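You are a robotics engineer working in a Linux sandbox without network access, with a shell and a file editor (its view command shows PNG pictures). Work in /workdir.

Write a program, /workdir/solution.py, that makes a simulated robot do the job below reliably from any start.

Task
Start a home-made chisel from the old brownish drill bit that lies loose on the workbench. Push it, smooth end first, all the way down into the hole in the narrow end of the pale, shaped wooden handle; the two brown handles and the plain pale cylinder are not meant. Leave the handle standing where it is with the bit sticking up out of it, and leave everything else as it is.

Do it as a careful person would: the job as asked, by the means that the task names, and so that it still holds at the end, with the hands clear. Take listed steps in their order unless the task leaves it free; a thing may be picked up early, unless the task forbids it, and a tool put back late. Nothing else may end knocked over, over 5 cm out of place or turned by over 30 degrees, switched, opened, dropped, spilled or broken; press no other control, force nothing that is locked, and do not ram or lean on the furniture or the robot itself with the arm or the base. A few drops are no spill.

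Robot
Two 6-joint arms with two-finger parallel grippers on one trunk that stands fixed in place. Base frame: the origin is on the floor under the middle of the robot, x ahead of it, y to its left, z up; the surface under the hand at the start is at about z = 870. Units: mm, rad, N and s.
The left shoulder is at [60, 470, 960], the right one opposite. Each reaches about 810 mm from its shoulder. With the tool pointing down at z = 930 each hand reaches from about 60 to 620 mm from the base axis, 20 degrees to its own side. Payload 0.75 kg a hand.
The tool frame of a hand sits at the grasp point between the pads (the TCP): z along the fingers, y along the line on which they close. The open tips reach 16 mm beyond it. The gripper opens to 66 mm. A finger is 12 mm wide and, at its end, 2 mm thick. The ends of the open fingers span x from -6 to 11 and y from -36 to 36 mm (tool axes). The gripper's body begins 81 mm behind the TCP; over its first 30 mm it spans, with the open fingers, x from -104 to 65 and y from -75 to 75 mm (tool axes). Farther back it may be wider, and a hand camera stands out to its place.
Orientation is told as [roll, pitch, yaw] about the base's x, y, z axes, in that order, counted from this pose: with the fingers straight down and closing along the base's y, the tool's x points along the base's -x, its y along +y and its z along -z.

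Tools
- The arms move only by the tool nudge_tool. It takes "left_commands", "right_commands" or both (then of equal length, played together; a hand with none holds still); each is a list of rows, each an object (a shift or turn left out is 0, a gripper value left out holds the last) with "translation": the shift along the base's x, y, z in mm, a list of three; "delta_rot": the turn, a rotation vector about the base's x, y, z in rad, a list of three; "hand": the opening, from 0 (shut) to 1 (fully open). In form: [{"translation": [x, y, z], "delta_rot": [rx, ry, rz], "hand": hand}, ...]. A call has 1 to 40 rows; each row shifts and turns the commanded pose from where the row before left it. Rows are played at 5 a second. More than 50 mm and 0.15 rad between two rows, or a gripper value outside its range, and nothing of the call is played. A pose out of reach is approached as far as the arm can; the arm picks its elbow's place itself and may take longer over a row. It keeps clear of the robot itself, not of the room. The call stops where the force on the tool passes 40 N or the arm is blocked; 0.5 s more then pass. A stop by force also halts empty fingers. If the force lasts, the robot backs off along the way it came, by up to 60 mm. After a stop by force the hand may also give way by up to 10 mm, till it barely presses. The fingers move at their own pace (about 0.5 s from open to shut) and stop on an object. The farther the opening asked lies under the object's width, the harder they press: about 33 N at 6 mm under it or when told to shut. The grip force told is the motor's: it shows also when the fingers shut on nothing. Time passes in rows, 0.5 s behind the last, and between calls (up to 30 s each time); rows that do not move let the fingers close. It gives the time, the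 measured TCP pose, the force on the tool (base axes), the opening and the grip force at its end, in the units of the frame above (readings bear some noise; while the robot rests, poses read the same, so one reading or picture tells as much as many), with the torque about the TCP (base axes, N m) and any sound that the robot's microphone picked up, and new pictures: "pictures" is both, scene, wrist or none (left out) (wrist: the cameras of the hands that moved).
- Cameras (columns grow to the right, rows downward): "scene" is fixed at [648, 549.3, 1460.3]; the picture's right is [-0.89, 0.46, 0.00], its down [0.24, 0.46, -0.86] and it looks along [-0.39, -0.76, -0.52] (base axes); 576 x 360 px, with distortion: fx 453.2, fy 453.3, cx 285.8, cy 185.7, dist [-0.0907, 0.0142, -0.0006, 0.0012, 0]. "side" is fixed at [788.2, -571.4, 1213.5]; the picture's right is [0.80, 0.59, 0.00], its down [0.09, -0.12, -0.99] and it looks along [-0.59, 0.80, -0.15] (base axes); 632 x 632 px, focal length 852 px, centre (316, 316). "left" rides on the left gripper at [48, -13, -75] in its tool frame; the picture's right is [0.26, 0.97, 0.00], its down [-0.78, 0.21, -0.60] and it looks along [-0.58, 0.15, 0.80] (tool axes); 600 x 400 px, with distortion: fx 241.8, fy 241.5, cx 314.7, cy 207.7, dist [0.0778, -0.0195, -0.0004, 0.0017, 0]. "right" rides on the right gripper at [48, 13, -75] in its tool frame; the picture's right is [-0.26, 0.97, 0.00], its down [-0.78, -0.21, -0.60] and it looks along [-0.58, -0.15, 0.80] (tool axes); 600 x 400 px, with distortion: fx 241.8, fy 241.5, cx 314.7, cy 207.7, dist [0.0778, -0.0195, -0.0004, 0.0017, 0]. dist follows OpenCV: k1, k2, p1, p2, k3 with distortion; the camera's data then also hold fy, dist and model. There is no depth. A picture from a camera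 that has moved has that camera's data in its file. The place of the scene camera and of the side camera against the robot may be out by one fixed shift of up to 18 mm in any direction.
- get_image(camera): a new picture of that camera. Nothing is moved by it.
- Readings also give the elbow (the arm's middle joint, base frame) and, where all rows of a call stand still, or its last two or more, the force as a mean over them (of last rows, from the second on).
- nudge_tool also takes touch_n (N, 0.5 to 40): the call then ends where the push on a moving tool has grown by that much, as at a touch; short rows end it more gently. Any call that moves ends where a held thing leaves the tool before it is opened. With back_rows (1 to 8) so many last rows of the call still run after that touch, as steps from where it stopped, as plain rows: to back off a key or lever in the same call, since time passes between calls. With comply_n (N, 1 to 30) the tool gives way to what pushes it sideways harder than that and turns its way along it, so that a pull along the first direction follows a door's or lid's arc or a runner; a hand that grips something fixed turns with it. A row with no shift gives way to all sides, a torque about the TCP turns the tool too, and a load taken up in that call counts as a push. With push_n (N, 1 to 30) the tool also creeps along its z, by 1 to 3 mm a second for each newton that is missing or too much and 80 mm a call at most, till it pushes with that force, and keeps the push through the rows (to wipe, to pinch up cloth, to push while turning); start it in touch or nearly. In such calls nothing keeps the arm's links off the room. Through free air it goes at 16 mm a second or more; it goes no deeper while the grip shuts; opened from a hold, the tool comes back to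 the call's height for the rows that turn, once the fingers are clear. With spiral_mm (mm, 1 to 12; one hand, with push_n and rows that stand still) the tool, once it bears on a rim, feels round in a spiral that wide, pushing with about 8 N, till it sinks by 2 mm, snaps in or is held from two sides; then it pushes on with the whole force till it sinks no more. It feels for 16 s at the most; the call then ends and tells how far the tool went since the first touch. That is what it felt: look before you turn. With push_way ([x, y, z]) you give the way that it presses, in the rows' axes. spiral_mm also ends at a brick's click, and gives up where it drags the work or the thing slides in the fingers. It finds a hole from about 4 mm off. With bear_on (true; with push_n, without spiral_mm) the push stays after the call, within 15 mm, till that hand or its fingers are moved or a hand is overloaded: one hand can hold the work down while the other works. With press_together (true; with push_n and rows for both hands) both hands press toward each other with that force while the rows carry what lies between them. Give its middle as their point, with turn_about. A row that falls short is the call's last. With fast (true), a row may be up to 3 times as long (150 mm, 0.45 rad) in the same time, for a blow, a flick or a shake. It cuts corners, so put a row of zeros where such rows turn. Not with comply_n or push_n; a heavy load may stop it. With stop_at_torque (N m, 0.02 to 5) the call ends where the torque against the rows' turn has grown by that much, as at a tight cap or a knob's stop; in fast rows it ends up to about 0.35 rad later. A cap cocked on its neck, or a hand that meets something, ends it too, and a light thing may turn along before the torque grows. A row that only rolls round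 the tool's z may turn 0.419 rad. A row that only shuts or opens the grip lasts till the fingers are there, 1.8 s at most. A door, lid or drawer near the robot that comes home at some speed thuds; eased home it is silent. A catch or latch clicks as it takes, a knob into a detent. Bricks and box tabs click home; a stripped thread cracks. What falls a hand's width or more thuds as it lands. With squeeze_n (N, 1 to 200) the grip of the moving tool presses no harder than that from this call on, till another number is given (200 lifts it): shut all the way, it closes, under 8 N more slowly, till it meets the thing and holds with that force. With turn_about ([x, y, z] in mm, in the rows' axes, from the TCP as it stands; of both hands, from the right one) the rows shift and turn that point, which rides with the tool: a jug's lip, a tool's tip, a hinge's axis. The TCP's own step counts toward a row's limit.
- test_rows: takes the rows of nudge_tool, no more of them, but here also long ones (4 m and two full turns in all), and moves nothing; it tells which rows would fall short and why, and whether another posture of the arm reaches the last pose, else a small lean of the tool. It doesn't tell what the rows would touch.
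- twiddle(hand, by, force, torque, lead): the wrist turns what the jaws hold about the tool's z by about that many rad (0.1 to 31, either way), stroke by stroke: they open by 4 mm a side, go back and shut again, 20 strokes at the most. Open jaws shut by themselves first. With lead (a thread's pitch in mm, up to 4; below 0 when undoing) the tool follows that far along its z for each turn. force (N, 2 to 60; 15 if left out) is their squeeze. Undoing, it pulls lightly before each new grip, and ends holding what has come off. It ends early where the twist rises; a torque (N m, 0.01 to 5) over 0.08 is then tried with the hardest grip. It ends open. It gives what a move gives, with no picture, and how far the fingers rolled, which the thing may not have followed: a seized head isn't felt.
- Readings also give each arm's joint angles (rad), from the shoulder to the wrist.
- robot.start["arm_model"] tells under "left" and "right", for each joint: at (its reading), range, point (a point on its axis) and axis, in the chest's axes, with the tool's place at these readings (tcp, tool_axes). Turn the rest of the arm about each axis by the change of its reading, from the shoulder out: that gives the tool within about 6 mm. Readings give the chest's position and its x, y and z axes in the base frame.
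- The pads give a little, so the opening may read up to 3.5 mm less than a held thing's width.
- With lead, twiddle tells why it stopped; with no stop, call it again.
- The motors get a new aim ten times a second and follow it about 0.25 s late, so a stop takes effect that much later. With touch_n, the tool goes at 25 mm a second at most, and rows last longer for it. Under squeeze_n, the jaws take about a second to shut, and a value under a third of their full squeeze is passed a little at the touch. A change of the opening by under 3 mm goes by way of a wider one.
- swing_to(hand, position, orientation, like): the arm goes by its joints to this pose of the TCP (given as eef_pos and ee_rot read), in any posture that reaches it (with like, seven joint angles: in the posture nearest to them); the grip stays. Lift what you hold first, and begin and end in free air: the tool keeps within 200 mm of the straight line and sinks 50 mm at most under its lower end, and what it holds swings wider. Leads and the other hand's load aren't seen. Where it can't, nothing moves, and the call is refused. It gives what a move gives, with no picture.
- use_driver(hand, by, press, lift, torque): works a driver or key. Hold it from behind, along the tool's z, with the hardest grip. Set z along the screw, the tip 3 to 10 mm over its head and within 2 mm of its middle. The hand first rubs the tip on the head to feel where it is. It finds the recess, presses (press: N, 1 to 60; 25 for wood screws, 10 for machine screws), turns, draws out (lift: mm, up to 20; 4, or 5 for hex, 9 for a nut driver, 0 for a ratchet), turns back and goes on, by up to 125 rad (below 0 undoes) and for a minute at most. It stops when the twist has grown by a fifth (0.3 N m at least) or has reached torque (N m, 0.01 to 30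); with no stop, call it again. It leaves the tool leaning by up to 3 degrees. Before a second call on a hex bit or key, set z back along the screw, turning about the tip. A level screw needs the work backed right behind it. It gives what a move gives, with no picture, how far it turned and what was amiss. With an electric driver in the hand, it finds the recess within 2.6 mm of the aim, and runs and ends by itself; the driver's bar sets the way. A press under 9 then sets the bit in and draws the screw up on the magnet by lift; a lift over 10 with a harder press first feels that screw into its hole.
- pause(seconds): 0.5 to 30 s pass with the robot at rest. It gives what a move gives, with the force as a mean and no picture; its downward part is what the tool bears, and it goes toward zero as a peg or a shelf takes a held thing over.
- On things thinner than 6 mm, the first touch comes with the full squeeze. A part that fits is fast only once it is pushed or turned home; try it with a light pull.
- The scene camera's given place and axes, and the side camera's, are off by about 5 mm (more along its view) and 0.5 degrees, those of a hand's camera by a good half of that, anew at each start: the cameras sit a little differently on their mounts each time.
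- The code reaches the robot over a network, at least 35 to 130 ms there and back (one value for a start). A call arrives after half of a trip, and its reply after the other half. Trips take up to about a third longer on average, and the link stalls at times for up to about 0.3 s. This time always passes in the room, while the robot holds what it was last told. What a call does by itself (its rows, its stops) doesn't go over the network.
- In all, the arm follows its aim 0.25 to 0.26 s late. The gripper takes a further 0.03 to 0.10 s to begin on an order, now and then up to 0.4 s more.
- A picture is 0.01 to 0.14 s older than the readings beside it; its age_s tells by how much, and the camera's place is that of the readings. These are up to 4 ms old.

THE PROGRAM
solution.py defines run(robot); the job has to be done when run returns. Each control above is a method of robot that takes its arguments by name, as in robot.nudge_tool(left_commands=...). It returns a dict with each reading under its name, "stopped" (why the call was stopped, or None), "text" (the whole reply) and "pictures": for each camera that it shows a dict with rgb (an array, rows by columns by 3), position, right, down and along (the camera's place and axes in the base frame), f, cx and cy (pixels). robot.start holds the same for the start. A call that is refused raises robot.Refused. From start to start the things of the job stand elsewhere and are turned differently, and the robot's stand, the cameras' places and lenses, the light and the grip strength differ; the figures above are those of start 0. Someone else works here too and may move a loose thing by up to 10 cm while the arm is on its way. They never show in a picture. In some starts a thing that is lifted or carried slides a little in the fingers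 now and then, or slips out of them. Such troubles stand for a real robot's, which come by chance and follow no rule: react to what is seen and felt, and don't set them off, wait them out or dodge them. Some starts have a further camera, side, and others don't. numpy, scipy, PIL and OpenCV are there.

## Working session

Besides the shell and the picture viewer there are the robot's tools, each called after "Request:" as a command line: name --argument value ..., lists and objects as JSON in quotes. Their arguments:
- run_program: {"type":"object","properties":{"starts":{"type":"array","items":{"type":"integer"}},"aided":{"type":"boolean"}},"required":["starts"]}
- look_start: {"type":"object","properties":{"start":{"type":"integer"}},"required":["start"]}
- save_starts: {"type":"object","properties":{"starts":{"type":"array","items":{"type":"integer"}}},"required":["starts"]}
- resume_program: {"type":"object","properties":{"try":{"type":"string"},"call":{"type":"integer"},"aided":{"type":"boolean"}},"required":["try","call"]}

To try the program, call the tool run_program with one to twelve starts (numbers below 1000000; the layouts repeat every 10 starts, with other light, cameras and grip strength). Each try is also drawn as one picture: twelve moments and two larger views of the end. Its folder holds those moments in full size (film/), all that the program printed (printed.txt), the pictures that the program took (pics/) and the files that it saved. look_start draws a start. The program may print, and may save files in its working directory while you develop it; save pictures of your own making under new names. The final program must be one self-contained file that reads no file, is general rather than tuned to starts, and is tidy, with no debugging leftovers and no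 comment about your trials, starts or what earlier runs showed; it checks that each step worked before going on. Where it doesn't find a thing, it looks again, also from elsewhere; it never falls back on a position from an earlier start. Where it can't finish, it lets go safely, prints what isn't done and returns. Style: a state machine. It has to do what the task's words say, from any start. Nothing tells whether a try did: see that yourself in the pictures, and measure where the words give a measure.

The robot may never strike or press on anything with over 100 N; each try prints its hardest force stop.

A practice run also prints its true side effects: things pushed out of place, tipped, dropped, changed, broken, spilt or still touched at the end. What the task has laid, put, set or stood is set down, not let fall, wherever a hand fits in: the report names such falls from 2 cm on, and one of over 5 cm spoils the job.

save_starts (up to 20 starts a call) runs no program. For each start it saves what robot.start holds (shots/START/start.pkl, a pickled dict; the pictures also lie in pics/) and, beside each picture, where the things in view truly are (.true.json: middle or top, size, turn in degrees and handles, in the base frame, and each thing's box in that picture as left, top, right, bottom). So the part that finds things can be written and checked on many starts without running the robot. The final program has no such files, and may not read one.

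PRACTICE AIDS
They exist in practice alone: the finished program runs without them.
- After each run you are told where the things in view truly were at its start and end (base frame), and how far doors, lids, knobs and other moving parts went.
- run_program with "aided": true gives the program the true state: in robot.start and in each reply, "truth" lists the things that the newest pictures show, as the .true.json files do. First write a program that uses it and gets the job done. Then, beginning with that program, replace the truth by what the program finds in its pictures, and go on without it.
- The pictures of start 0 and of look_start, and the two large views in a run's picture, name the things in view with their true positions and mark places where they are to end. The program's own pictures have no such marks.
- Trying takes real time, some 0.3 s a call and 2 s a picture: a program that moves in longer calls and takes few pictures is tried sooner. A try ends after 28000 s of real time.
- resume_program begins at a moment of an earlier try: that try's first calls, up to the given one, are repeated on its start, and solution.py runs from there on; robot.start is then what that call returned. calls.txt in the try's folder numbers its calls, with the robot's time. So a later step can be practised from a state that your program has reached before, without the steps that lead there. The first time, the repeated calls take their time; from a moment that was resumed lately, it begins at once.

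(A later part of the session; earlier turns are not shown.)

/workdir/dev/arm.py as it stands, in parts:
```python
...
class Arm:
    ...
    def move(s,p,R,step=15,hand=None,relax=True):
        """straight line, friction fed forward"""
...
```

```bash
mkdir -p /workdir/src; cd /workdir/src; cat > a_head.py <<'EOF'
"""Seat the loose drill bit, smooth end first, in the hole of the pale handle.

One hand picks the bit off the bench and holds it upright over the handle. The
other hand's camera looks at bit and handle from two sides, which tells how far
the bit is off the hole however wrong the arms' readings are. The handle stands
free and tips easily, so it is only ever pressed from above.

Units are mm, rad and N, in the base frame unless said otherwise.
"""
import copy
import itertools
import math
import warnings
from dataclasses import dataclass
import pickle, time  #DEV

import cv2
import numpy as np
from scipy import ndimage
from scipy.interpolate import PchipInterpolator
from scipy.spatial.transform import Rotation
np.set_printoptions(precision=1, suppress=True, linewidth=200)  #DEV

BENCH_Z = 870.0
WORK_CENTRE = np.array([450.0, 20.0])

BIT_LENGTH = 114.0
BIT_RADIUS = 4.0
SHANK_LENGTH = 48.0

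HANDLE_HEIGHT = 140.0
HANDLE_TOP = BENCH_Z + HANDLE_HEIGHT
HANDLE_RADIUS = 14.5
NECK_RADIUS = 9.5
HOLE_RADIUS = 5.0
HOLE_DEPTH = 42.0
HANDLE_PROFILE = PchipInterpolator(           # radius by height, foot to shoulder
    [0, 15, 35, 55, 75, 90, 105, 118, 125.5],
    [13.0, 13.9, 14.3, 13.6, 12.0, 11.5, 12.2, 13.1, 13.3])

UP = np.array([0.0, 0.0, 1.0])
TOOL_DOWN = np.diag([-1.0, 1.0, -1.0])


# ------------------------------------------------------------------ geometry

def norm(v):
    return float(np.linalg.norm(v))


def unit(v):
    return np.asarray(v, float) / norm(v)


def rot(vector):
    return cv2.Rodrigues(np.asarray(vector, float))[0]


def rot_y(angle):
    return rot([0, angle, 0])


def rot_z(angle):
    return rot([0, 0, angle])


def rotvec(matrix):
    return Rotation.from_matrix(matrix).as_rotvec()


def heading(angle):
    return np.array([math.cos(angle), math.sin(angle), 0.0])


def angle_between(a, b):
    return math.atan2(norm(np.cross(a, b)), a @ b)


def align(a, b):
    """The smallest rotation that takes direction a to direction b."""
    axis = np.cross(a, b)
    return rot(axis / (norm(axis) + 1e-12) * angle_between(a, b))


def cross_axes(axis, toward):
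    """Two directions square to the axis, the first of them facing `toward`."""
    first = unit(toward - (toward @ axis) * axis)
    return first, np.cross(axis, first)


def level_tool(azimuth, dip=0.0):
    """Tool axes with the fingers pointing level (less dip) and the camera on top."""
    return rot_z(azimuth) @ rot_y(math.pi / 2 + dip) @ rot_z(math.pi)


EOF
cat > b_arm.py <<'EOF'
# ---------------------------------------------------------------------- arms

class Stopped(Exception):
    """A move ended early."""


class Dropped(Exception):
    """The bit has left the fingers."""


class Arm:
    """One arm. Its six angles are waist, shoulder, elbow, roll, bend and twist.

    Each joint is a spring with friction: `aim` is where it is told to be, `q`
    where it reads.
    """

    SAG = np.array([0, 28, 5, 0, 0, 0]) / 1000
    DRAG = np.array([2, 18, 9, 7, 4, 4]) / 1000
    EASY_REACH = 560.0

    def __init__(self, robot, side):
        self.robot, self.side = robot, side
        self.outward = 1 if side == "left" else -1
        self.holding = False
        self._measure_links(robot.start["arm_model"][side], robot.start["chest position"])
        self.read(robot.start)
        self.aim = self.q - self.SAG
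        self.sinking_lag = None

    def _measure_links(self, model, chest):
        points = np.array(model["point"] + [model["tcp"]], float)
        axes = np.array(model["axis"], float)
        for i, angle in enumerate(model["at"]):
            back = rot(-angle * unit(axes[i]))
            points[i + 1:] = (points[i + 1:] - points[i]) @ back.T + points[i]
            axes[i + 1:] = axes[i + 1:] @ back.T
        self.shoulder = points[1] + chest
        self.upper = norm(points[3] - points[1])
        self.crook = angle_between(points[3] - points[1], UP)
        self.fore = norm(points[5] - points[3])
        self.hand = norm(points[7] - points[5])
        self.signs = np.sign(axes.sum(axis=1))

    def pose(self, q):
        turn = rot_z(q[0])
        forearm = turn @ rot_y(q[1] + q[2])
        axes = forearm @ rot_z(q[3]) @ rot_y(q[4]) @ rot_z(q[5])
        elbow = self.shoulder + self.upper * turn @ rot_y(q[1])[:, 2]
        return elbow + self.fore * forearm[:, 2] + self.hand * axes[:, 2], axes

    def _place_wrist(self, wrist):
        v = wrist - self.shoulder
        a, b = self.upper, self.fore
        elbow = math.acos(np.clip((v @ v - a * a - b * b) / (2 * a * b), -0.9, 0.97))
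        shoulder = angle_between(v, UP) - math.atan2(b * math.sin(elbow), a + b * math.cos(elbow))
        return [math.atan2(v[1], v[0]), shoulder, elbow]

    def joints(self, p, axes):
        waist, shoulder, elbow = self._place_wrist(p - self.hand * axes[:, 2])
        m = (rot_z(waist) @ rot_y(shoulder + elbow)).T @ axes
        return np.array([waist, shoulder, elbow, math.atan2(m[1, 2], m[0, 2]),
                         math.acos(np.clip(m[2, 2], -1, 1)), math.atan2(m[2, 1], -m[2, 0])])

    def strain(self, p, axes):
        """How awkward a pose is: 0 if easy, 100 or more if it cannot be held.

        A stretched elbow makes friction read as a large force, and a straight
        wrist spins at the least shift.
        """
        q = self.joints(p, axes)
        room = np.array([q[2] - 0.4, q[4] - 0.28, 2.1 - q[4], 2.95 - abs(q[3]), 2.95 - abs(q[5])])
        lack = np.clip(1 - room / [0.55, 0.25, 0.1, 0.15, 0.15], 0, None)
        return 4 * lack @ lack + 100 * (room.min() < 0)

    def stand_off(self, p, axes, distance):
        """The pose drawn back along the fingers, leaning as far as reach demands."""
        limit = max(self.EASY_REACH, norm(p - self.hand * axes[:, 2] - self.shoulder))
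        inward = unit(np.cross(axes[:, 2], p - self.shoulder))
        for lean in np.arange(0, 0.8, 0.01):
            leaning = rot(lean * inward) @ axes
            if norm(p - (self.hand + distance) * leaning[:, 2] - self.shoulder) <= limit:
                break
        return p - distance * leaning[:, 2], leaning

    def read(self, reply):
        self.p = np.array(reply[self.side + "_eef_pos"], float)
        self.axes = Rotation.from_euler("xyz", reply[self.side + "_ee_rot"]).as_matrix() @ TOOL_DOWN
        self.q = self.joints(self.p, self.axes)
        self.force = np.array(reply[self.side + "_contact_force"], float)
        self.opening = reply[self.side + "_opening"]
        self.t = reply['time']  #DEV

    def sync(self):
        """Makes the commanded pose, which no reading tells, a known one."""
        self.aim = self.q - self.SAG
        p, axes = self.pose(self.aim)
        with warnings.catch_warnings():
            warnings.simplefilter("ignore")
            angles = Rotation.from_matrix(axes @ TOOL_DOWN).as_euler("xyz")
        readings = np.insert(self.aim + self.crook * np.array([0, -1, 1, 0, 0, 0]), 2, 0) * self.signs
        try:
            self.read(self.robot.swing_to(hand=self.side, position=p.tolist(),
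                                          orientation=angles.tolist(), like=readings.tolist()))
        except self.robot.Refused:
            print('   sync refused')  #DEV
            pass

    def _rows(self, aims):
        start, (p, axes) = self.aim, self.pose(self.aim)
        for aim in aims:
            goal, goal_axes = self.pose(aim)
            count = 1 + int(max(norm(goal - p) / 30, norm(rotvec(goal_axes @ axes.T)) / 0.12))
            for i in range(1, count + 1):
                next_p, next_axes = self.pose(start + (aim - start) * i / count)
                yield {"translation": (next_p - p).tolist(),
                       "delta_rot": rotvec(next_axes @ axes.T).tolist()}
                p, axes = next_p, next_axes
            start = aim

    def play(self, aims, hand=None):
        rows = list(self._rows(aims))
        if hand is not None:
            rows[0]["hand"] = hand
        before, trouble = self.q, None
        for i in range(0, len(rows), 40):
            reply = self.robot.nudge_tool(**{self.side + "_commands": rows[i:i + 40]})
            self.read(reply)
            trouble = reply["stopped"] or next((key for key in reply if "out of reach" in key), None)
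            if trouble:
                break
        self.aim = self.q.copy() if trouble else np.array(aims[-1])
        if trouble: print('   STOP', self.side, trouble, self.p, self.force, self.q)  #DEV
        if self.holding and self.opening < 0.3 * 2 * BIT_RADIUS:
            self.holding = False
            raise Dropped()
        if trouble:
            raise Stopped(trouble)
        if self.q[1] - before[1] > 0.006:
            self.sinking_lag = self.q[1] - self.aim[1]

    def travel(self, p, axes, hand=None, stride=22.0):
        """Goes along a straight line, while the wrist's joints turn evenly."""
        goal = self.joints(p, axes)
        count = 2 + int(max(norm(p - self.p) / stride, np.abs(goal - self.q).max() / 0.1))
        aims, last = [], self.q
        for share in np.arange(1, count + 1) / count:
            q = self.q + share * (goal - self.q)
            point = self.p + share * (p - self.p)
            for _ in range(25 if share < 1 else 0):
                wrist = point - self.hand * self.pose(q)[1][:, 2]
                q[:3] += 0.6 * (self._place_wrist(wrist) - q[:3])
                q[2] = max(q[2], min(0.7, self.q[2], goal[2]))
            aims.append(q - self.SAG + self.DRAG * np.clip((q - last) * count / 0.01, -1, 1))
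            last = q
        self.play(aims + aims[-1:], hand)
        print(f'   {self.side} t={self.t} travel', p, 'err', self.p - p, 'q', np.degrees(self.q).round(), 'lag', (1000 * (self.q - self.aim)).round(), 'F', self.force)  #DEV

    def correct(self, p, axes, hand=None):
        """Adds to each joint's aim what the joint still lacks to the pose."""
        lack = self.joints(p, axes) - self.q
        if lack[1] > 0.001 and self.sinking_lag is not None:
            lack[1] += max(0.0, self.q[1] - self.aim[1] - self.sinking_lag - 0.004)
        count = 1 + int(norm(p - self.p) / 12)
        self.play([self.aim + lack * i / count for i in range(1, count + 1)], hand)

    def shift(self, by):
        """Shifts the commanded pose, whatever the readings say."""
        p, axes = self.pose(self.aim)
        count = 1 + int(norm(by) / 12)
        self.play([self.joints(p + by * i / count, axes) for i in range(1, count + 1)])

    def grip(self, hand, rows=4):
        self.play([self.aim] * rows, hand)


# ------------------------------------------------------------------ planning

PAD = np.array([0.0, 0.0, 13.0])             # where the bit's axis crosses the fingers
HULL = np.array(                             # points that fill the hand, in tool axes
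    list(itertools.product((-6, 11), (-20, 20), (16,)))
    + list(itertools.product((-25, 15), (-32, 0, 32), (-15,)))
    + list(itertools.product((-50, -12, 25), (-50, -17, 17, 50), (-50,)))
    + list(itertools.product(np.linspace(-104, 65, 8), np.linspace(-75, 75, 7), (-81, -111, -141))))


def crowding(p, axes, posts):
    """How near the hand comes to the things that stand at `posts`; 0 if well clear."""
    if not len(posts):
        return 0.0
    points = p + HULL @ axes.T
    beside = np.linalg.norm(points[:, None, :2] - posts[None], axis=2).min(axis=1) - HANDLE_RADIUS
    gap = np.maximum(beside, points[:, 2] - HANDLE_TOP).min()
    return (max(0.0, 32 - gap) / 8) ** 2


@dataclass
class Grasp:
    """A way to take the bit; the smooth end always sticks out away from the camera."""
    arm: Arm
    dip: float       # lean of the fingers toward the smooth end
    sway: float      # their lean about the bit
    skew: float      # their turn against the bit
    offset: float    # from the bit's middle toward its fluted end

    def pose(self, middle, angle):
        axes = rot(self.sway * heading(angle)) @ rot_z(angle + self.skew) @ rot_y(-self.dip) @ TOOL_DOWN
        return middle - self.offset * heading(angle) - axes @ PAD, axes

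    def bit_in_hand(self):
        """The smooth end's place and the direction from it along the bit, in tool axes."""
        along = np.array([math.cos(self.dip), 0, -math.sin(self.dip)])
        return PAD - (BIT_LENGTH / 2 + self.offset) * along, along


def plan_hold(grasp, mouth, posts):
    """The cost and the azimuth of the best way to hold the bit over the hole."""
    tip, _ = grasp.bit_in_hand()
    others = posts[np.linalg.norm(posts - mouth[:2], axis=1) > 40]
    options = []
    for azimuth in -grasp.arm.outward * np.radians(np.arange(-10, 41, 2.5)):
        axes = level_tool(azimuth, grasp.dip)
        high, low = (mouth + height * UP - axes @ tip for height in (45, -HOLE_DEPTH))
        cost = max(grasp.arm.strain(high, axes), grasp.arm.strain(low, axes))
        options.append((cost + crowding(low, axes, others) + azimuth ** 2, azimuth))
    return min(options)


def plan_grasp(arms, bit, mouth, posts):
    """The grasp that keeps best clear of things and lets the same hand reach the hole."""
    near = np.array([bit.middle[:2] + offset for offset in bit.neighbours]).reshape(-1, 2)
    options = []
    for arm, dip in itertools.product(arms, np.radians([-15, -7, 0, 8, 16, 24, 32])):
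        hold_cost, _ = plan_hold(Grasp(arm, dip, 0, 0, 20), mouth, posts)
        for sway, skew, offset in itertools.product((0, -0.12, 0.12, -0.22, 0.22), (0, -0.15, 0.15), (20, 8, 32)):
            grasp = Grasp(arm, dip, sway, skew, offset)
            p, axes = grasp.pose(bit.middle, bit.angle)
            cost = (hold_cost + arm.strain(p, axes) + crowding(p, axes, near) + (dip / 0.35) ** 2
                    + (sway / 0.16) ** 2 + (skew / 0.15) ** 2 + ((offset - 20) / 20) ** 2)
            options.append((cost, len(options), grasp))
    cost, _, grasp = min(options)
    return cost, grasp


def view_pose(mouth, azimuth, aside, height, distance=78.0):
    """A pose that has the handle between the open fingers, `aside` off their middle."""
    axes = level_tool(azimuth)
    return mouth - distance * axes[:, 2] + aside * axes[:, 1] + height * UP, axes


def plan_views(arm, mouth, hold_azimuth, posts):
    """Two views of the handle, far apart and out of the holding hand's way."""
    sign = -arm.outward
    others = posts[np.linalg.norm(posts - mouth[:2], axis=1) > 40]
    azimuths = hold_azimuth + sign * np.radians(np.arange(65, 125, 2.5))
    azimuths = azimuths[np.abs(azimuths) < math.radians(83)]
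    options = []
    for height in (65.0, 90.0, 125.0):
        near = [(a, -sign * 22.0, height) for a in azimuths]
        far = [(a, sign * 22.0, height) for a in azimuths]
        strains = [[arm.strain(*view_pose(mouth, *view)) for view in views] for views in (near, far)]
        crowds = [crowding(*view_pose(mouth, a, 0, height - 10), others) for a in azimuths]
        for i, j in itertools.combinations(range(len(azimuths)), 2):
            spread = abs(azimuths[j] - azimuths[i])
            cost = (0.5 * (strains[0][i] + strains[1][j]) + max(crowds[i:j + 1]) + height / 50
                    + 2.5 / (spread + 0.25))
            options.append((cost, near[i], far[j]))
    return min(options)


EOF
cat > t_plan.py <<'EOF'
exec(open('a_head.py').read()); exec(open('b_arm.py').read())
from types import SimpleNamespace as NS
d=pickle.load(open('../shots/0/start.pkl','rb'))
robot=NS(start=d)
L,R=Arm(robot,'left'),Arm(robot,'right')
for a in (L,R):
    print(np.round(np.insert(a.q + a.crook * np.array([0, -1, 1, 0, 0, 0]), 2, 0) * a.signs,3).tolist(),d[a.side+'_joint angles'],a.pose(a.q)[0],a.upper,a.fore,a.hand)
print(level_tool(0), Grasp(L,0.3,0,0,20).pose(np.zeros(3),0)[1].round(2).tolist(), level_tool(0,.3)@Grasp(L,0.3,0,0,20).bit_in_hand()[1])
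lay=[(371,70,-27,555,-50),(465,138,65,555,-50),(312,-44,-21,505,-50),(371,87,47,555,-50),(359,91,118,555,0),(392,68,78,555,-50),(501,-57,102,605,-50),(360,6,24,605,-50),(351,157,179,555,-50),(471,142,141,555,0)]
def plan(x,y,a,hx,hy,move=(0,0)):
    posts=np.array([[hx+move[0],hy+move[1]],[hx+5,hy+80],[hx+5,hy-80],[hx+115,hy]],float); mouth=np.r_[posts[0],1010.]
    bit=NS(middle=np.array([x,y,874.]),angle=math.radians(a),neighbours=posts-[x,y])
    c,g=plan_grasp((L,R),bit,mouth,posts); hc,az=plan_hold(g,mouth,posts); o=R if g.arm is L else L
    vc,v1,v2=plan_views(o,mouth,az,posts)
    p,ax=g.pose(bit.middle,bit.angle)
    return c,hc,vc,f'{x},{y},{a} h {hx},{hy}: {g.arm.side} cost {c:.1f} dip {math.degrees(g.dip):.0f} sway {g.sway} skew {g.skew} off {g.offset} crowd {crowding(p,ax,posts):.1f} q {np.degrees(g.arm.joints(p,ax)).round()} hold {hc:.1f} az {math.degrees(az):.0f} q {np.degrees(g.arm.joints(mouth-level_tool(az,g.dip)@g.bit_in_hand()[0],level_tool(az,g.dip))).round()} views {vc:.1f} {math.degrees(v1[0]):.0f} {math.degrees(v2[0]):.0f} {v1[2]}'
if __name__=='__main__':
    t=time.time()
    for l in lay: print(plan(*l)[3])
    print(time.time()-t)
    rng=np.random.default_rng(0); n=0
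    for i in range(100):
        hx,hy=[(555,-50),(505,-50),(555,0),(605,-50)][i%4]
        r=plan(hx+int(rng.uniform(-250,-80)),hy+int(rng.uniform(-20,210)),int(rng.uniform(-180,180)),hx,hy)
        if r[0]>8: print(r[3])
EOF
python3 t_plan.py
```

```text
[nan, nan, 0.0, nan, nan, nan, nan] [1.045, 0.328, 0.0, 0.792, 0.002, 2.032, 1.045] [nan nan nan] nan nan nan
[nan, nan, 0.0, nan, nan, nan, nan] [1.044, 0.276, 0.0, 0.876, 0.0, 2.004, 1.042] [nan nan nan] nan nan nan
[[-0. -0.  1.]
 [ 0. -1.  0.]
 [ 1.  0.  0.]] [[-0.96, 0.0, 0.3], [0.0, 1.0, 0.0], [-0.3, 0.0, -0.96]] [0. 0. 1.]
371,70,-27 h 555,-50: left cost nan dip -15 sway 0 skew 0 off 20 crowd 0.0 q [nan nan nan nan nan nan] hold nan az 10 q [nan nan nan nan nan nan] views nan 75 78 65.0
465,138,65 h 555,-50: left cost nan dip -15 sway 0 skew 0 off 20 crowd 0.0 q [nan nan nan nan nan nan] hold nan az 10 q [nan nan nan nan nan nan] views nan 75 78 65.0
312,-44,-21 h 505,-50: left cost nan dip -15 sway 0 skew 0 off 20 crowd 0.0 q [nan nan nan nan nan nan] hold nan az 10 q [nan nan nan nan nan nan] views nan 75 78 65.0
371,87,47 h 555,-50: left cost nan dip -15 sway 0 skew 0 off 20 crowd 0.0 q [nan nan nan nan nan nan] hold nan az 10 q [nan nan nan nan nan nan] views nan 75 78 65.0
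359,91,118 h 555,0: left cost nan dip -15 sway 0 skew 0 off 20 crowd 0.0 q [nan nan nan nan nan nan] hold nan az 10 q [nan nan nan nan nan nan] views nan 75 78 65.0
392,68,78 h 555,-50: left cost nan dip -15 sway 0 skew 0 off 20 crowd 0.0 q [nan nan nan nan nan nan] hold nan az 10 q [nan nan nan nan nan nan] views nan 75 78 65.0
501,-57,102 h 605,-50: left cost nan dip -15 sway 0 skew 0 off 20 crowd 5.2 q [nan nan nan nan nan nan] hold nan az 10 q [nan nan nan nan nan nan] views nan 75 78 65.0
360,6,24 h 605,-50: left cost nan dip -15 sway 0 skew 0 off 20 crowd 0.0 q [nan nan nan nan nan nan] hold nan az 10 q [nan nan nan nan nan nan] views nan 75 78 65.0
351,157,179 h 555,-50: left cost nan dip -15 sway 0 skew 0 off 20 crowd 0.0 q [nan nan nan nan nan nan] hold nan az 10 q [nan nan nan nan nan nan] views nan 75 78 65.0
471,142,141 h 555,0: left cost nan dip -15 sway 0 skew 0 off 20 crowd 0.0 q [nan nan nan nan nan nan] hold nan az 10 q [nan nan nan nan nan nan] views nan 75 78 65.0
8.045186519622803<string>:52: RuntimeWarning: invalid value encountered in divide
```

```bash
cd /workdir; ls -la . src dev; cat src/a_head.py
```

```text
.:
total 56
drwxr-xr-x  9 agent agent  4096 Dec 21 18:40 .
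drwxr-xr-x 22 root  root   4096 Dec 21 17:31 ..
drwxr-xr-x  2 agent agent  4096 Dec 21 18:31 dev
drwxr-xr-x  2 agent agent  4096 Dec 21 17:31 pics
drwxr-xr-x 20 agent agent  4096 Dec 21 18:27 runs
drwxr-xr-x 22 agent agent  4096 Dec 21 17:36 shots
-rw-r--r--  1 agent agent 12388 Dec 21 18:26 solution.py
drwxr-xr-x  2 agent agent  4096 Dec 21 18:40 src
drwxr-xr-x  3 agent agent  4096 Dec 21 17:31 start0
-rw-r--r--  1 agent agent   705 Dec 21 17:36 summ.py
drwxr-xr-x  2 agent agent  4096 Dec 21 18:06 view

dev:
total 128
drwxr-xr-x 2 agent agent 4096 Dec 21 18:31 .
drwxr-xr-x 9 agent agent 4096 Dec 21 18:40 ..
-rw-r--r-- 1 agent agent  566 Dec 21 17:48 a3.py
-rw-r--r-- 1 agent agent  825 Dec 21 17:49 a3b.py
-rw-r--r-- 1 agent agent  436 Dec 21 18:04 a5.py
-rw-r--r-- 1 agent agent 1165 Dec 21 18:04 a6.py
-rw-r--r-- 1 agent agent 1508 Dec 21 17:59 am0.py
-rw-r--r-- 1 agent agent 4479 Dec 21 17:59 arm.py
-rw-r--r-- 1 agent agent 4301 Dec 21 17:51 bitfind.py
-rw-r--r-- 1 agent agent 1033 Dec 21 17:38 e1.py
-rw-r--r-- 1 agent agent  831 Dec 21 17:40 e2.py
-rw-r--r-- 1 agent agent  684 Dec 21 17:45 e3.py
-rw-r--r-- 1 agent agent 2186 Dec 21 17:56 e4.py
-rw-r--r-- 1 agent agent  854 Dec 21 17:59 e5.py
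-rw-r--r-- 1 agent agent 2230 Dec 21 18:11 e6.py
-rw-r--r-- 1 agent agent 2655 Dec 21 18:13 e7.py
-rw-r--r-- 1 agent agent  624 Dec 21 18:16 e8.py
-rw-r--r-- 1 agent agent  918 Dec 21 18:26 e9.py
-rw-r--r-- 1 agent agent 2317 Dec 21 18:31 fh.py
-rw-r--r-- 1 agent agent 5612 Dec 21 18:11 fit.py
-rw-r--r-- 1 agent agent 2203 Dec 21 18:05 handlefind.py
-rw-r--r-- 1 agent agent 2964 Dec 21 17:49 kin.py
-rw-r--r-- 1 agent agent 2519 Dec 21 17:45 rec.py
-rw-r--r-- 1 agent agent  729 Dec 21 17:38 t1.py
-rw-r--r-- 1 agent agent  875 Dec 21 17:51 tb.py
-rw-r--r-- 1 agent agent 1406 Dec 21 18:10 tf.py
-rw-r--r-- 1 agent agent 1108 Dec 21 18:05 th.py
-rw-r--r-- 1 agent agent 1644 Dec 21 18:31 th2.py
-rw-r--r-- 1 agent agent  412 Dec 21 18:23 tm.py

src:
total 32
drwxr-xr-x 2 agent agent  4096 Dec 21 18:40 .
drwxr-xr-x 9 agent agent  4096 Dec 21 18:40 ..
-rw-r--r-- 1 agent agent  2468 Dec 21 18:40 a_head.py
-rw-r--r-- 1 agent agent 12697 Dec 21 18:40 b_arm.py
-rw-r--r-- 1 agent agent  1970 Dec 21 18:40 t_plan.py
"""Seat the loose drill bit, smooth end first, in the hole of the pale handle.

One hand picks the bit off the bench and holds it upright over the handle. The
other hand's camera looks at bit and handle from two sides, which tells how far
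the bit is off the hole however wrong the arms' readings are. The handle stands
free and tips easily, so it is only ever pressed from above.

Units are mm, rad and N, in the base frame unless said otherwise.
"""
import copy
import itertools
import math
import warnings
from dataclasses import dataclass
import pickle, time  #DEV

import cv2
import numpy as np
from scipy import ndimage
from scipy.interpolate import PchipInterpolator
from scipy.spatial.transform import Rotation
np.set_printoptions(precision=1, suppress=True, linewidth=200)  #DEV

BENCH_Z = 870.0
WORK_CENTRE = np.array([450.0, 20.0])

BIT_LENGTH = 114.0
BIT_RADIUS = 4.0
SHANK_LENGTH = 48.0

HANDLE_HEIGHT = 140.0
HANDLE_TOP = BENCH_Z + HANDLE_HEIGHT
HANDLE_RADIUS = 14.5
NECK_RADIUS = 9.5
HOLE_RADIUS = 5.0
HOLE_DEPTH = 42.0
HANDLE_PROFILE = PchipInterpolator(           # radius by height, foot to shoulder
    [0, 15, 35, 55, 75, 90, 105, 118, 125.5],
    [13.0, 13.9, 14.3, 13.6, 12.0, 11.5, 12.2, 13.1, 13.3])

UP = np.array([0.0, 0.0, 1.0])
TOOL_DOWN = np.diag([-1.0, 1.0, -1.0])


# ------------------------------------------------------------------ geometry

def norm(v):
    return float(np.linalg.norm(v))


def unit(v):
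    return np.asarray(v, float) / norm(v)


def rot(vector):
    return cv2.Rodrigues(np.asarray(vector, float))[0]


def rot_y(angle):
    return rot([0, angle, 0])


def rot_z(angle):
    return rot([0, 0, angle])


def rotvec(matrix):
    return Rotation.from_matrix(matrix).as_rotvec()


def heading(angle):
    return np.array([math.cos(angle), math.sin(angle), 0.0])


def angle_between(a, b):
    return math.atan2(norm(np.cross(a, b)), a @ b)


def align(a, b):
    """The smallest rotation that takes direction a to direction b."""
    axis = np.cross(a, b)
    return rot(axis / (norm(axis) + 1e-12) * angle_between(a, b))


def cross_axes(axis, toward):
    """Two directions square to the axis, the first of them facing `toward`."""
    first = unit(toward - (toward @ axis) * axis)
    return first, np.cross(axis, first)


def level_tool(azimuth, dip=0.0):
    """Tool axes with the fingers pointing level (less dip) and the camera on top."""
    return rot_z(azimuth) @ rot_y(math.pi / 2 + dip) @ rot_z(math.pi)
```

```bash
cd /workdir; cat src/b_arm.py; cat src/t_plan.py 2>/dev/null || cat t_plan.py
```

```text
# ---------------------------------------------------------------------- arms

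class Stopped(Exception):
    """A move ended early."""


class Dropped(Exception):
    """The bit has left the fingers."""


class Arm:
    """One arm. Its six angles are waist, shoulder, elbow, roll, bend and twist.

    Each joint is a spring with friction: `aim` is where it is told to be, `q`
    where it reads.
    """

    SAG = np.array([0, 28, 5, 0, 0, 0]) / 1000
    DRAG = np.array([2, 18, 9, 7, 4, 4]) / 1000
    EASY_REACH = 560.0

    def __init__(self, robot, side):
        self.robot, self.side = robot, side
        self.outward = 1 if side == "left" else -1
        self.holding = False
        self._measure_links(robot.start["arm_model"][side], robot.start["chest position"])
        self.read(robot.start)
        self.aim = self.q - self.SAG
        self.sinking_lag = None

    def _measure_links(self, model, chest):
        points = np.array(model["point"] + [model["tcp"]], float)
        axes = np.array(model["axis"], float)
        for i, angle in enumerate(model["at"]):
            back = rot(-angle * unit(axes[i]))
            points[i + 1:] = (points[i + 1:] - points[i]) @ back.T + points[i]
            axes[i + 1:] = axes[i + 1:] @ back.T
        self.shoulder = points[1] + chest
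        self.upper = norm(points[3] - points[1])
        self.crook = angle_between(points[3] - points[1], UP)
        self.fore = norm(points[5] - points[3])
        self.hand = norm(points[7] - points[5])
        self.signs = np.sign(axes.sum(axis=1))

    def pose(self, q):
        turn = rot_z(q[0])
        forearm = turn @ rot_y(q[1] + q[2])
        axes = forearm @ rot_z(q[3]) @ rot_y(q[4]) @ rot_z(q[5])
        elbow = self.shoulder + self.upper * turn @ rot_y(q[1])[:, 2]
        return elbow + self.fore * forearm[:, 2] + self.hand * axes[:, 2], axes

    def _place_wrist(self, wrist):
        v = wrist - self.shoulder
        a, b = self.upper, self.fore
        elbow = math.acos(np.clip((v @ v - a * a - b * b) / (2 * a * b), -0.9, 0.97))
        shoulder = angle_between(v, UP) - math.atan2(b * math.sin(elbow), a + b * math.cos(elbow))
        return [math.atan2(v[1], v[0]), shoulder, elbow]

    def joints(self, p, axes):
        waist, shoulder, elbow = self._place_wrist(p - self.hand * axes[:, 2])
        m = (rot_z(waist) @ rot_y(shoulder + elbow)).T @ axes
        return np.array([waist, shoulder, elbow, math.atan2(m[1, 2], m[0, 2]),
                         math.acos(np.clip(m[2, 2], -1, 1)), math.atan2(m[2, 1], -m[2, 0])])

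    def strain(self, p, axes):
        """How awkward a pose is: 0 if easy, 100 or more if it cannot be held.

        A stretched elbow makes friction read as a large force, and a straight
        wrist spins at the least shift.
        """
        q = self.joints(p, axes)
        room = np.array([q[2] - 0.4, q[4] - 0.28, 2.1 - q[4], 2.95 - abs(q[3]), 2.95 - abs(q[5])])
        lack = np.clip(1 - room / [0.55, 0.25, 0.1, 0.15, 0.15], 0, None)
        return 4 * lack @ lack + 100 * (room.min() < 0)

    def stand_off(self, p, axes, distance):
        """The pose drawn back along the fingers, leaning as far as reach demands."""
        limit = max(self.EASY_REACH, norm(p - self.hand * axes[:, 2] - self.shoulder))
        inward = unit(np.cross(axes[:, 2], p - self.shoulder))
        for lean in np.arange(0, 0.8, 0.01):
            leaning = rot(lean * inward) @ axes
            if norm(p - (self.hand + distance) * leaning[:, 2] - self.shoulder) <= limit:
                break
        return p - distance * leaning[:, 2], leaning

    def read(self, reply):
        self.p = np.array(reply[self.side + "_eef_pos"], float)
        self.axes = Rotation.from_euler("xyz", reply[self.side + "_ee_rot"]).as_matrix() @ TOOL_DOWN
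        self.q = self.joints(self.p, self.axes)
        self.force = np.array(reply[self.side + "_contact_force"], float)
        self.opening = reply[self.side + "_opening"]
        self.t = reply['time']  #DEV

    def sync(self):
        """Makes the commanded pose, which no reading tells, a known one."""
        self.aim = self.q - self.SAG
        p, axes = self.pose(self.aim)
        with warnings.catch_warnings():
            warnings.simplefilter("ignore")
            angles = Rotation.from_matrix(axes @ TOOL_DOWN).as_euler("xyz")
        readings = np.insert(self.aim + self.crook * np.array([0, -1, 1, 0, 0, 0]), 2, 0) * self.signs
        try:
            self.read(self.robot.swing_to(hand=self.side, position=p.tolist(),
                                          orientation=angles.tolist(), like=readings.tolist()))
        except self.robot.Refused:
            print('   sync refused')  #DEV
            pass

    def _rows(self, aims):
        start, (p, axes) = self.aim, self.pose(self.aim)
        for aim in aims:
            goal, goal_axes = self.pose(aim)
            count = 1 + int(max(norm(goal - p) / 30, norm(rotvec(goal_axes @ axes.T)) / 0.12))
            for i in range(1, count + 1):
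                next_p, next_axes = self.pose(start + (aim - start) * i / count)
                yield {"translation": (next_p - p).tolist(),
                       "delta_rot": rotvec(next_axes @ axes.T).tolist()}
                p, axes = next_p, next_axes
            start = aim

    def play(self, aims, hand=None):
        rows = list(self._rows(aims))
        if hand is not None:
            rows[0]["hand"] = hand
        before, trouble = self.q, None
        for i in range(0, len(rows), 40):
            reply = self.robot.nudge_tool(**{self.side + "_commands": rows[i:i + 40]})
            self.read(reply)
            trouble = reply["stopped"] or next((key for key in reply if "out of reach" in key), None)
            if trouble:
                break
        self.aim = self.q.copy() if trouble else np.array(aims[-1])
        if trouble: print('   STOP', self.side, trouble, self.p, self.force, self.q)  #DEV
        if self.holding and self.opening < 0.3 * 2 * BIT_RADIUS:
            self.holding = False
            raise Dropped()
        if trouble:
            raise Stopped(trouble)
        if self.q[1] - before[1] > 0.006:
            self.sinking_lag = self.q[1] - self.aim[1]

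    def travel(self, p, axes, hand=None, stride=22.0):
        """Goes along a straight line, while the wrist's joints turn evenly."""
        goal = self.joints(p, axes)
        count = 2 + int(max(norm(p - self.p) / stride, np.abs(goal - self.q).max() / 0.1))
        aims, last = [], self.q
        for share in np.arange(1, count + 1) / count:
            q = self.q + share * (goal - self.q)
            point = self.p + share * (p - self.p)
            for _ in range(25 if share < 1 else 0):
                wrist = point - self.hand * self.pose(q)[1][:, 2]
                q[:3] += 0.6 * (self._place_wrist(wrist) - q[:3])
                q[2] = max(q[2], min(0.7, self.q[2], goal[2]))
            aims.append(q - self.SAG + self.DRAG * np.clip((q - last) * count / 0.01, -1, 1))
            last = q
        self.play(aims + aims[-1:], hand)
        print(f'   {self.side} t={self.t} travel', p, 'err', self.p - p, 'q', np.degrees(self.q).round(), 'lag', (1000 * (self.q - self.aim)).round(), 'F', self.force)  #DEV

    def correct(self, p, axes, hand=None):
        """Adds to each joint's aim what the joint still lacks to the pose."""
        lack = self.joints(p, axes) - self.q
        if lack[1] > 0.001 and self.sinking_lag is not None:
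            lack[1] += max(0.0, self.q[1] - self.aim[1] - self.sinking_lag - 0.004)
        count = 1 + int(norm(p - self.p) / 12)
        self.play([self.aim + lack * i / count for i in range(1, count + 1)], hand)

    def shift(self, by):
        """Shifts the commanded pose, whatever the readings say."""
        p, axes = self.pose(self.aim)
        count = 1 + int(norm(by) / 12)
        self.play([self.joints(p + by * i / count, axes) for i in range(1, count + 1)])

    def grip(self, hand, rows=4):
        self.play([self.aim] * rows, hand)


# ------------------------------------------------------------------ planning

PAD = np.array([0.0, 0.0, 13.0])             # where the bit's axis crosses the fingers
HULL = np.array(                             # points that fill the hand, in tool axes
    list(itertools.product((-6, 11), (-20, 20), (16,)))
    + list(itertools.product((-25, 15), (-32, 0, 32), (-15,)))
    + list(itertools.product((-50, -12, 25), (-50, -17, 17, 50), (-50,)))
    + list(itertools.product(np.linspace(-104, 65, 8), np.linspace(-75, 75, 7), (-81, -111, -141))))


def crowding(p, axes, posts):
    """How near the hand comes to the things that stand at `posts`; 0 if well clear."""
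    if not len(posts):
        return 0.0
    points = p + HULL @ axes.T
    beside = np.linalg.norm(points[:, None, :2] - posts[None], axis=2).min(axis=1) - HANDLE_RADIUS
    gap = np.maximum(beside, points[:, 2] - HANDLE_TOP).min()
    return (max(0.0, 32 - gap) / 8) ** 2


@dataclass
class Grasp:
    """A way to take the bit; the smooth end always sticks out away from the camera."""
    arm: Arm
    dip: float       # lean of the fingers toward the smooth end
    sway: float      # their lean about the bit
    skew: float      # their turn against the bit
    offset: float    # from the bit's middle toward its fluted end

    def pose(self, middle, angle):
        axes = rot(self.sway * heading(angle)) @ rot_z(angle + self.skew) @ rot_y(-self.dip) @ TOOL_DOWN
        return middle - self.offset * heading(angle) - axes @ PAD, axes

    def bit_in_hand(self):
        """The smooth end's place and the direction from it along the bit, in tool axes."""
        along = np.array([math.cos(self.dip), 0, -math.sin(self.dip)])
        return PAD - (BIT_LENGTH / 2 + self.offset) * along, along


def plan_hold(grasp, mouth, posts):
    """The cost and the azimuth of the best way to hold the bit over the hole."""
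    tip, _ = grasp.bit_in_hand()
    others = posts[np.linalg.norm(posts - mouth[:2], axis=1) > 40]
    options = []
    for azimuth in -grasp.arm.outward * np.radians(np.arange(-10, 41, 2.5)):
        axes = level_tool(azimuth, grasp.dip)
        high, low = (mouth + height * UP - axes @ tip for height in (45, -HOLE_DEPTH))
        cost = max(grasp.arm.strain(high, axes), grasp.arm.strain(low, axes))
        options.append((cost + crowding(low, axes, others) + azimuth ** 2, azimuth))
    return min(options)


def plan_grasp(arms, bit, mouth, posts):
    """The grasp that keeps best clear of things and lets the same hand reach the hole."""
    near = np.array([bit.middle[:2] + offset for offset in bit.neighbours]).reshape(-1, 2)
    options = []
    for arm, dip in itertools.product(arms, np.radians([-15, -7, 0, 8, 16, 24, 32])):
        hold_cost, _ = plan_hold(Grasp(arm, dip, 0, 0, 20), mouth, posts)
        for sway, skew, offset in itertools.product((0, -0.12, 0.12, -0.22, 0.22), (0, -0.15, 0.15), (20, 8, 32)):
            grasp = Grasp(arm, dip, sway, skew, offset)
            p, axes = grasp.pose(bit.middle, bit.angle)
            cost = (hold_cost + arm.strain(p, axes) + crowding(p, axes, near) + (dip / 0.35) ** 2
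                    + (sway / 0.16) ** 2 + (skew / 0.15) ** 2 + ((offset - 20) / 20) ** 2)
            options.append((cost, len(options), grasp))
    cost, _, grasp = min(options)
    return cost, grasp


def view_pose(mouth, azimuth, aside, height, distance=78.0):
    """A pose that has the handle between the open fingers, `aside` off their middle."""
    axes = level_tool(azimuth)
    return mouth - distance * axes[:, 2] + aside * axes[:, 1] + height * UP, axes


def plan_views(arm, mouth, hold_azimuth, posts):
    """Two views of the handle, far apart and out of the holding hand's way."""
    sign = -arm.outward
    others = posts[np.linalg.norm(posts - mouth[:2], axis=1) > 40]
    azimuths = hold_azimuth + sign * np.radians(np.arange(65, 125, 2.5))
    azimuths = azimuths[np.abs(azimuths) < math.radians(83)]
    options = []
    for height in (65.0, 90.0, 125.0):
        near = [(a, -sign * 22.0, height) for a in azimuths]
        far = [(a, sign * 22.0, height) for a in azimuths]
        strains = [[arm.strain(*view_pose(mouth, *view)) for view in views] for views in (near, far)]
        crowds = [crowding(*view_pose(mouth, a, 0, height - 10), others) for a in azimuths]
        for i, j in itertools.combinations(range(len(azimuths)), 2):
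            spread = abs(azimuths[j] - azimuths[i])
            cost = (0.5 * (strains[0][i] + strains[1][j]) + max(crowds[i:j + 1]) + height / 50
                    + 2.5 / (spread + 0.25))
            options.append((cost, near[i], far[j]))
    return min(options)


exec(open('a_head.py').read()); exec(open('b_arm.py').read())
from types import SimpleNamespace as NS
d=pickle.load(open('../shots/0/start.pkl','rb'))
robot=NS(start=d)
L,R=Arm(robot,'left'),Arm(robot,'right')
for a in (L,R):
    print(np.round(np.insert(a.q + a.crook * np.array([0, -1, 1, 0, 0, 0]), 2, 0) * a.signs,3).tolist(),d[a.side+'_joint angles'],a.pose(a.q)[0],a.upper,a.fore,a.hand)
print(level_tool(0), Grasp(L,0.3,0,0,20).pose(np.zeros(3),0)[1].round(2).tolist(), level_tool(0,.3)@Grasp(L,0.3,0,0,20).bit_in_hand()[1])
lay=[(371,70,-27,555,-50),(465,138,65,555,-50),(312,-44,-21,505,-50),(371,87,47,555,-50),(359,91,118,555,0),(392,68,78,555,-50),(501,-57,102,605,-50),(360,6,24,605,-50),(351,157,179,555,-50),(471,142,141,555,0)]
def plan(x,y,a,hx,hy,move=(0,0)):
    posts=np.array([[hx+move[0],hy+move[1]],[hx+5,hy+80],[hx+5,hy-80],[hx+115,hy]],float); mouth=np.r_[posts[0],1010.]
    bit=NS(middle=np.array([x,y,874.]),angle=math.radians(a),neighbours=posts-[x,y])
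    c,g=plan_grasp((L,R),bit,mouth,posts); hc,az=plan_hold(g,mouth,posts); o=R if g.arm is L else L
    vc,v1,v2=plan_views(o,mouth,az,posts)
    p,ax=g.pose(bit.middle,bit.angle)
    return c,hc,vc,f'{x},{y},{a} h {hx},{hy}: {g.arm.side} cost {c:.1f} dip {math.degrees(g.dip):.0f} sway {g.sway} skew {g.skew} off {g.offset} crowd {crowding(p,ax,posts):.1f} q {np.degrees(g.arm.joints(p,ax)).round()} hold {hc:.1f} az {math.degrees(az):.0f} q {np.degrees(g.arm.joints(mouth-level_tool(az,g.dip)@g.bit_in_hand()[0],level_tool(az,g.dip))).round()} views {vc:.1f} {math.degrees(v1[0]):.0f} {math.degrees(v2[0]):.0f} {v1[2]}'
if __name__=='__main__':
    t=time.time()
    for l in lay: print(plan(*l)[3])
    print(time.time()-t)
    rng=np.random.default_rng(0); n=0
    for i in range(100):
        hx,hy=[(555,-50),(505,-50),(555,0),(605,-50)][i%4]
        r=plan(hx+int(rng.uniform(-250,-80)),hy+int(rng.uniform(-20,210)),int(rng.uniform(-180,180)),hx,hy)
        if r[0]>8: print(r[3])
```

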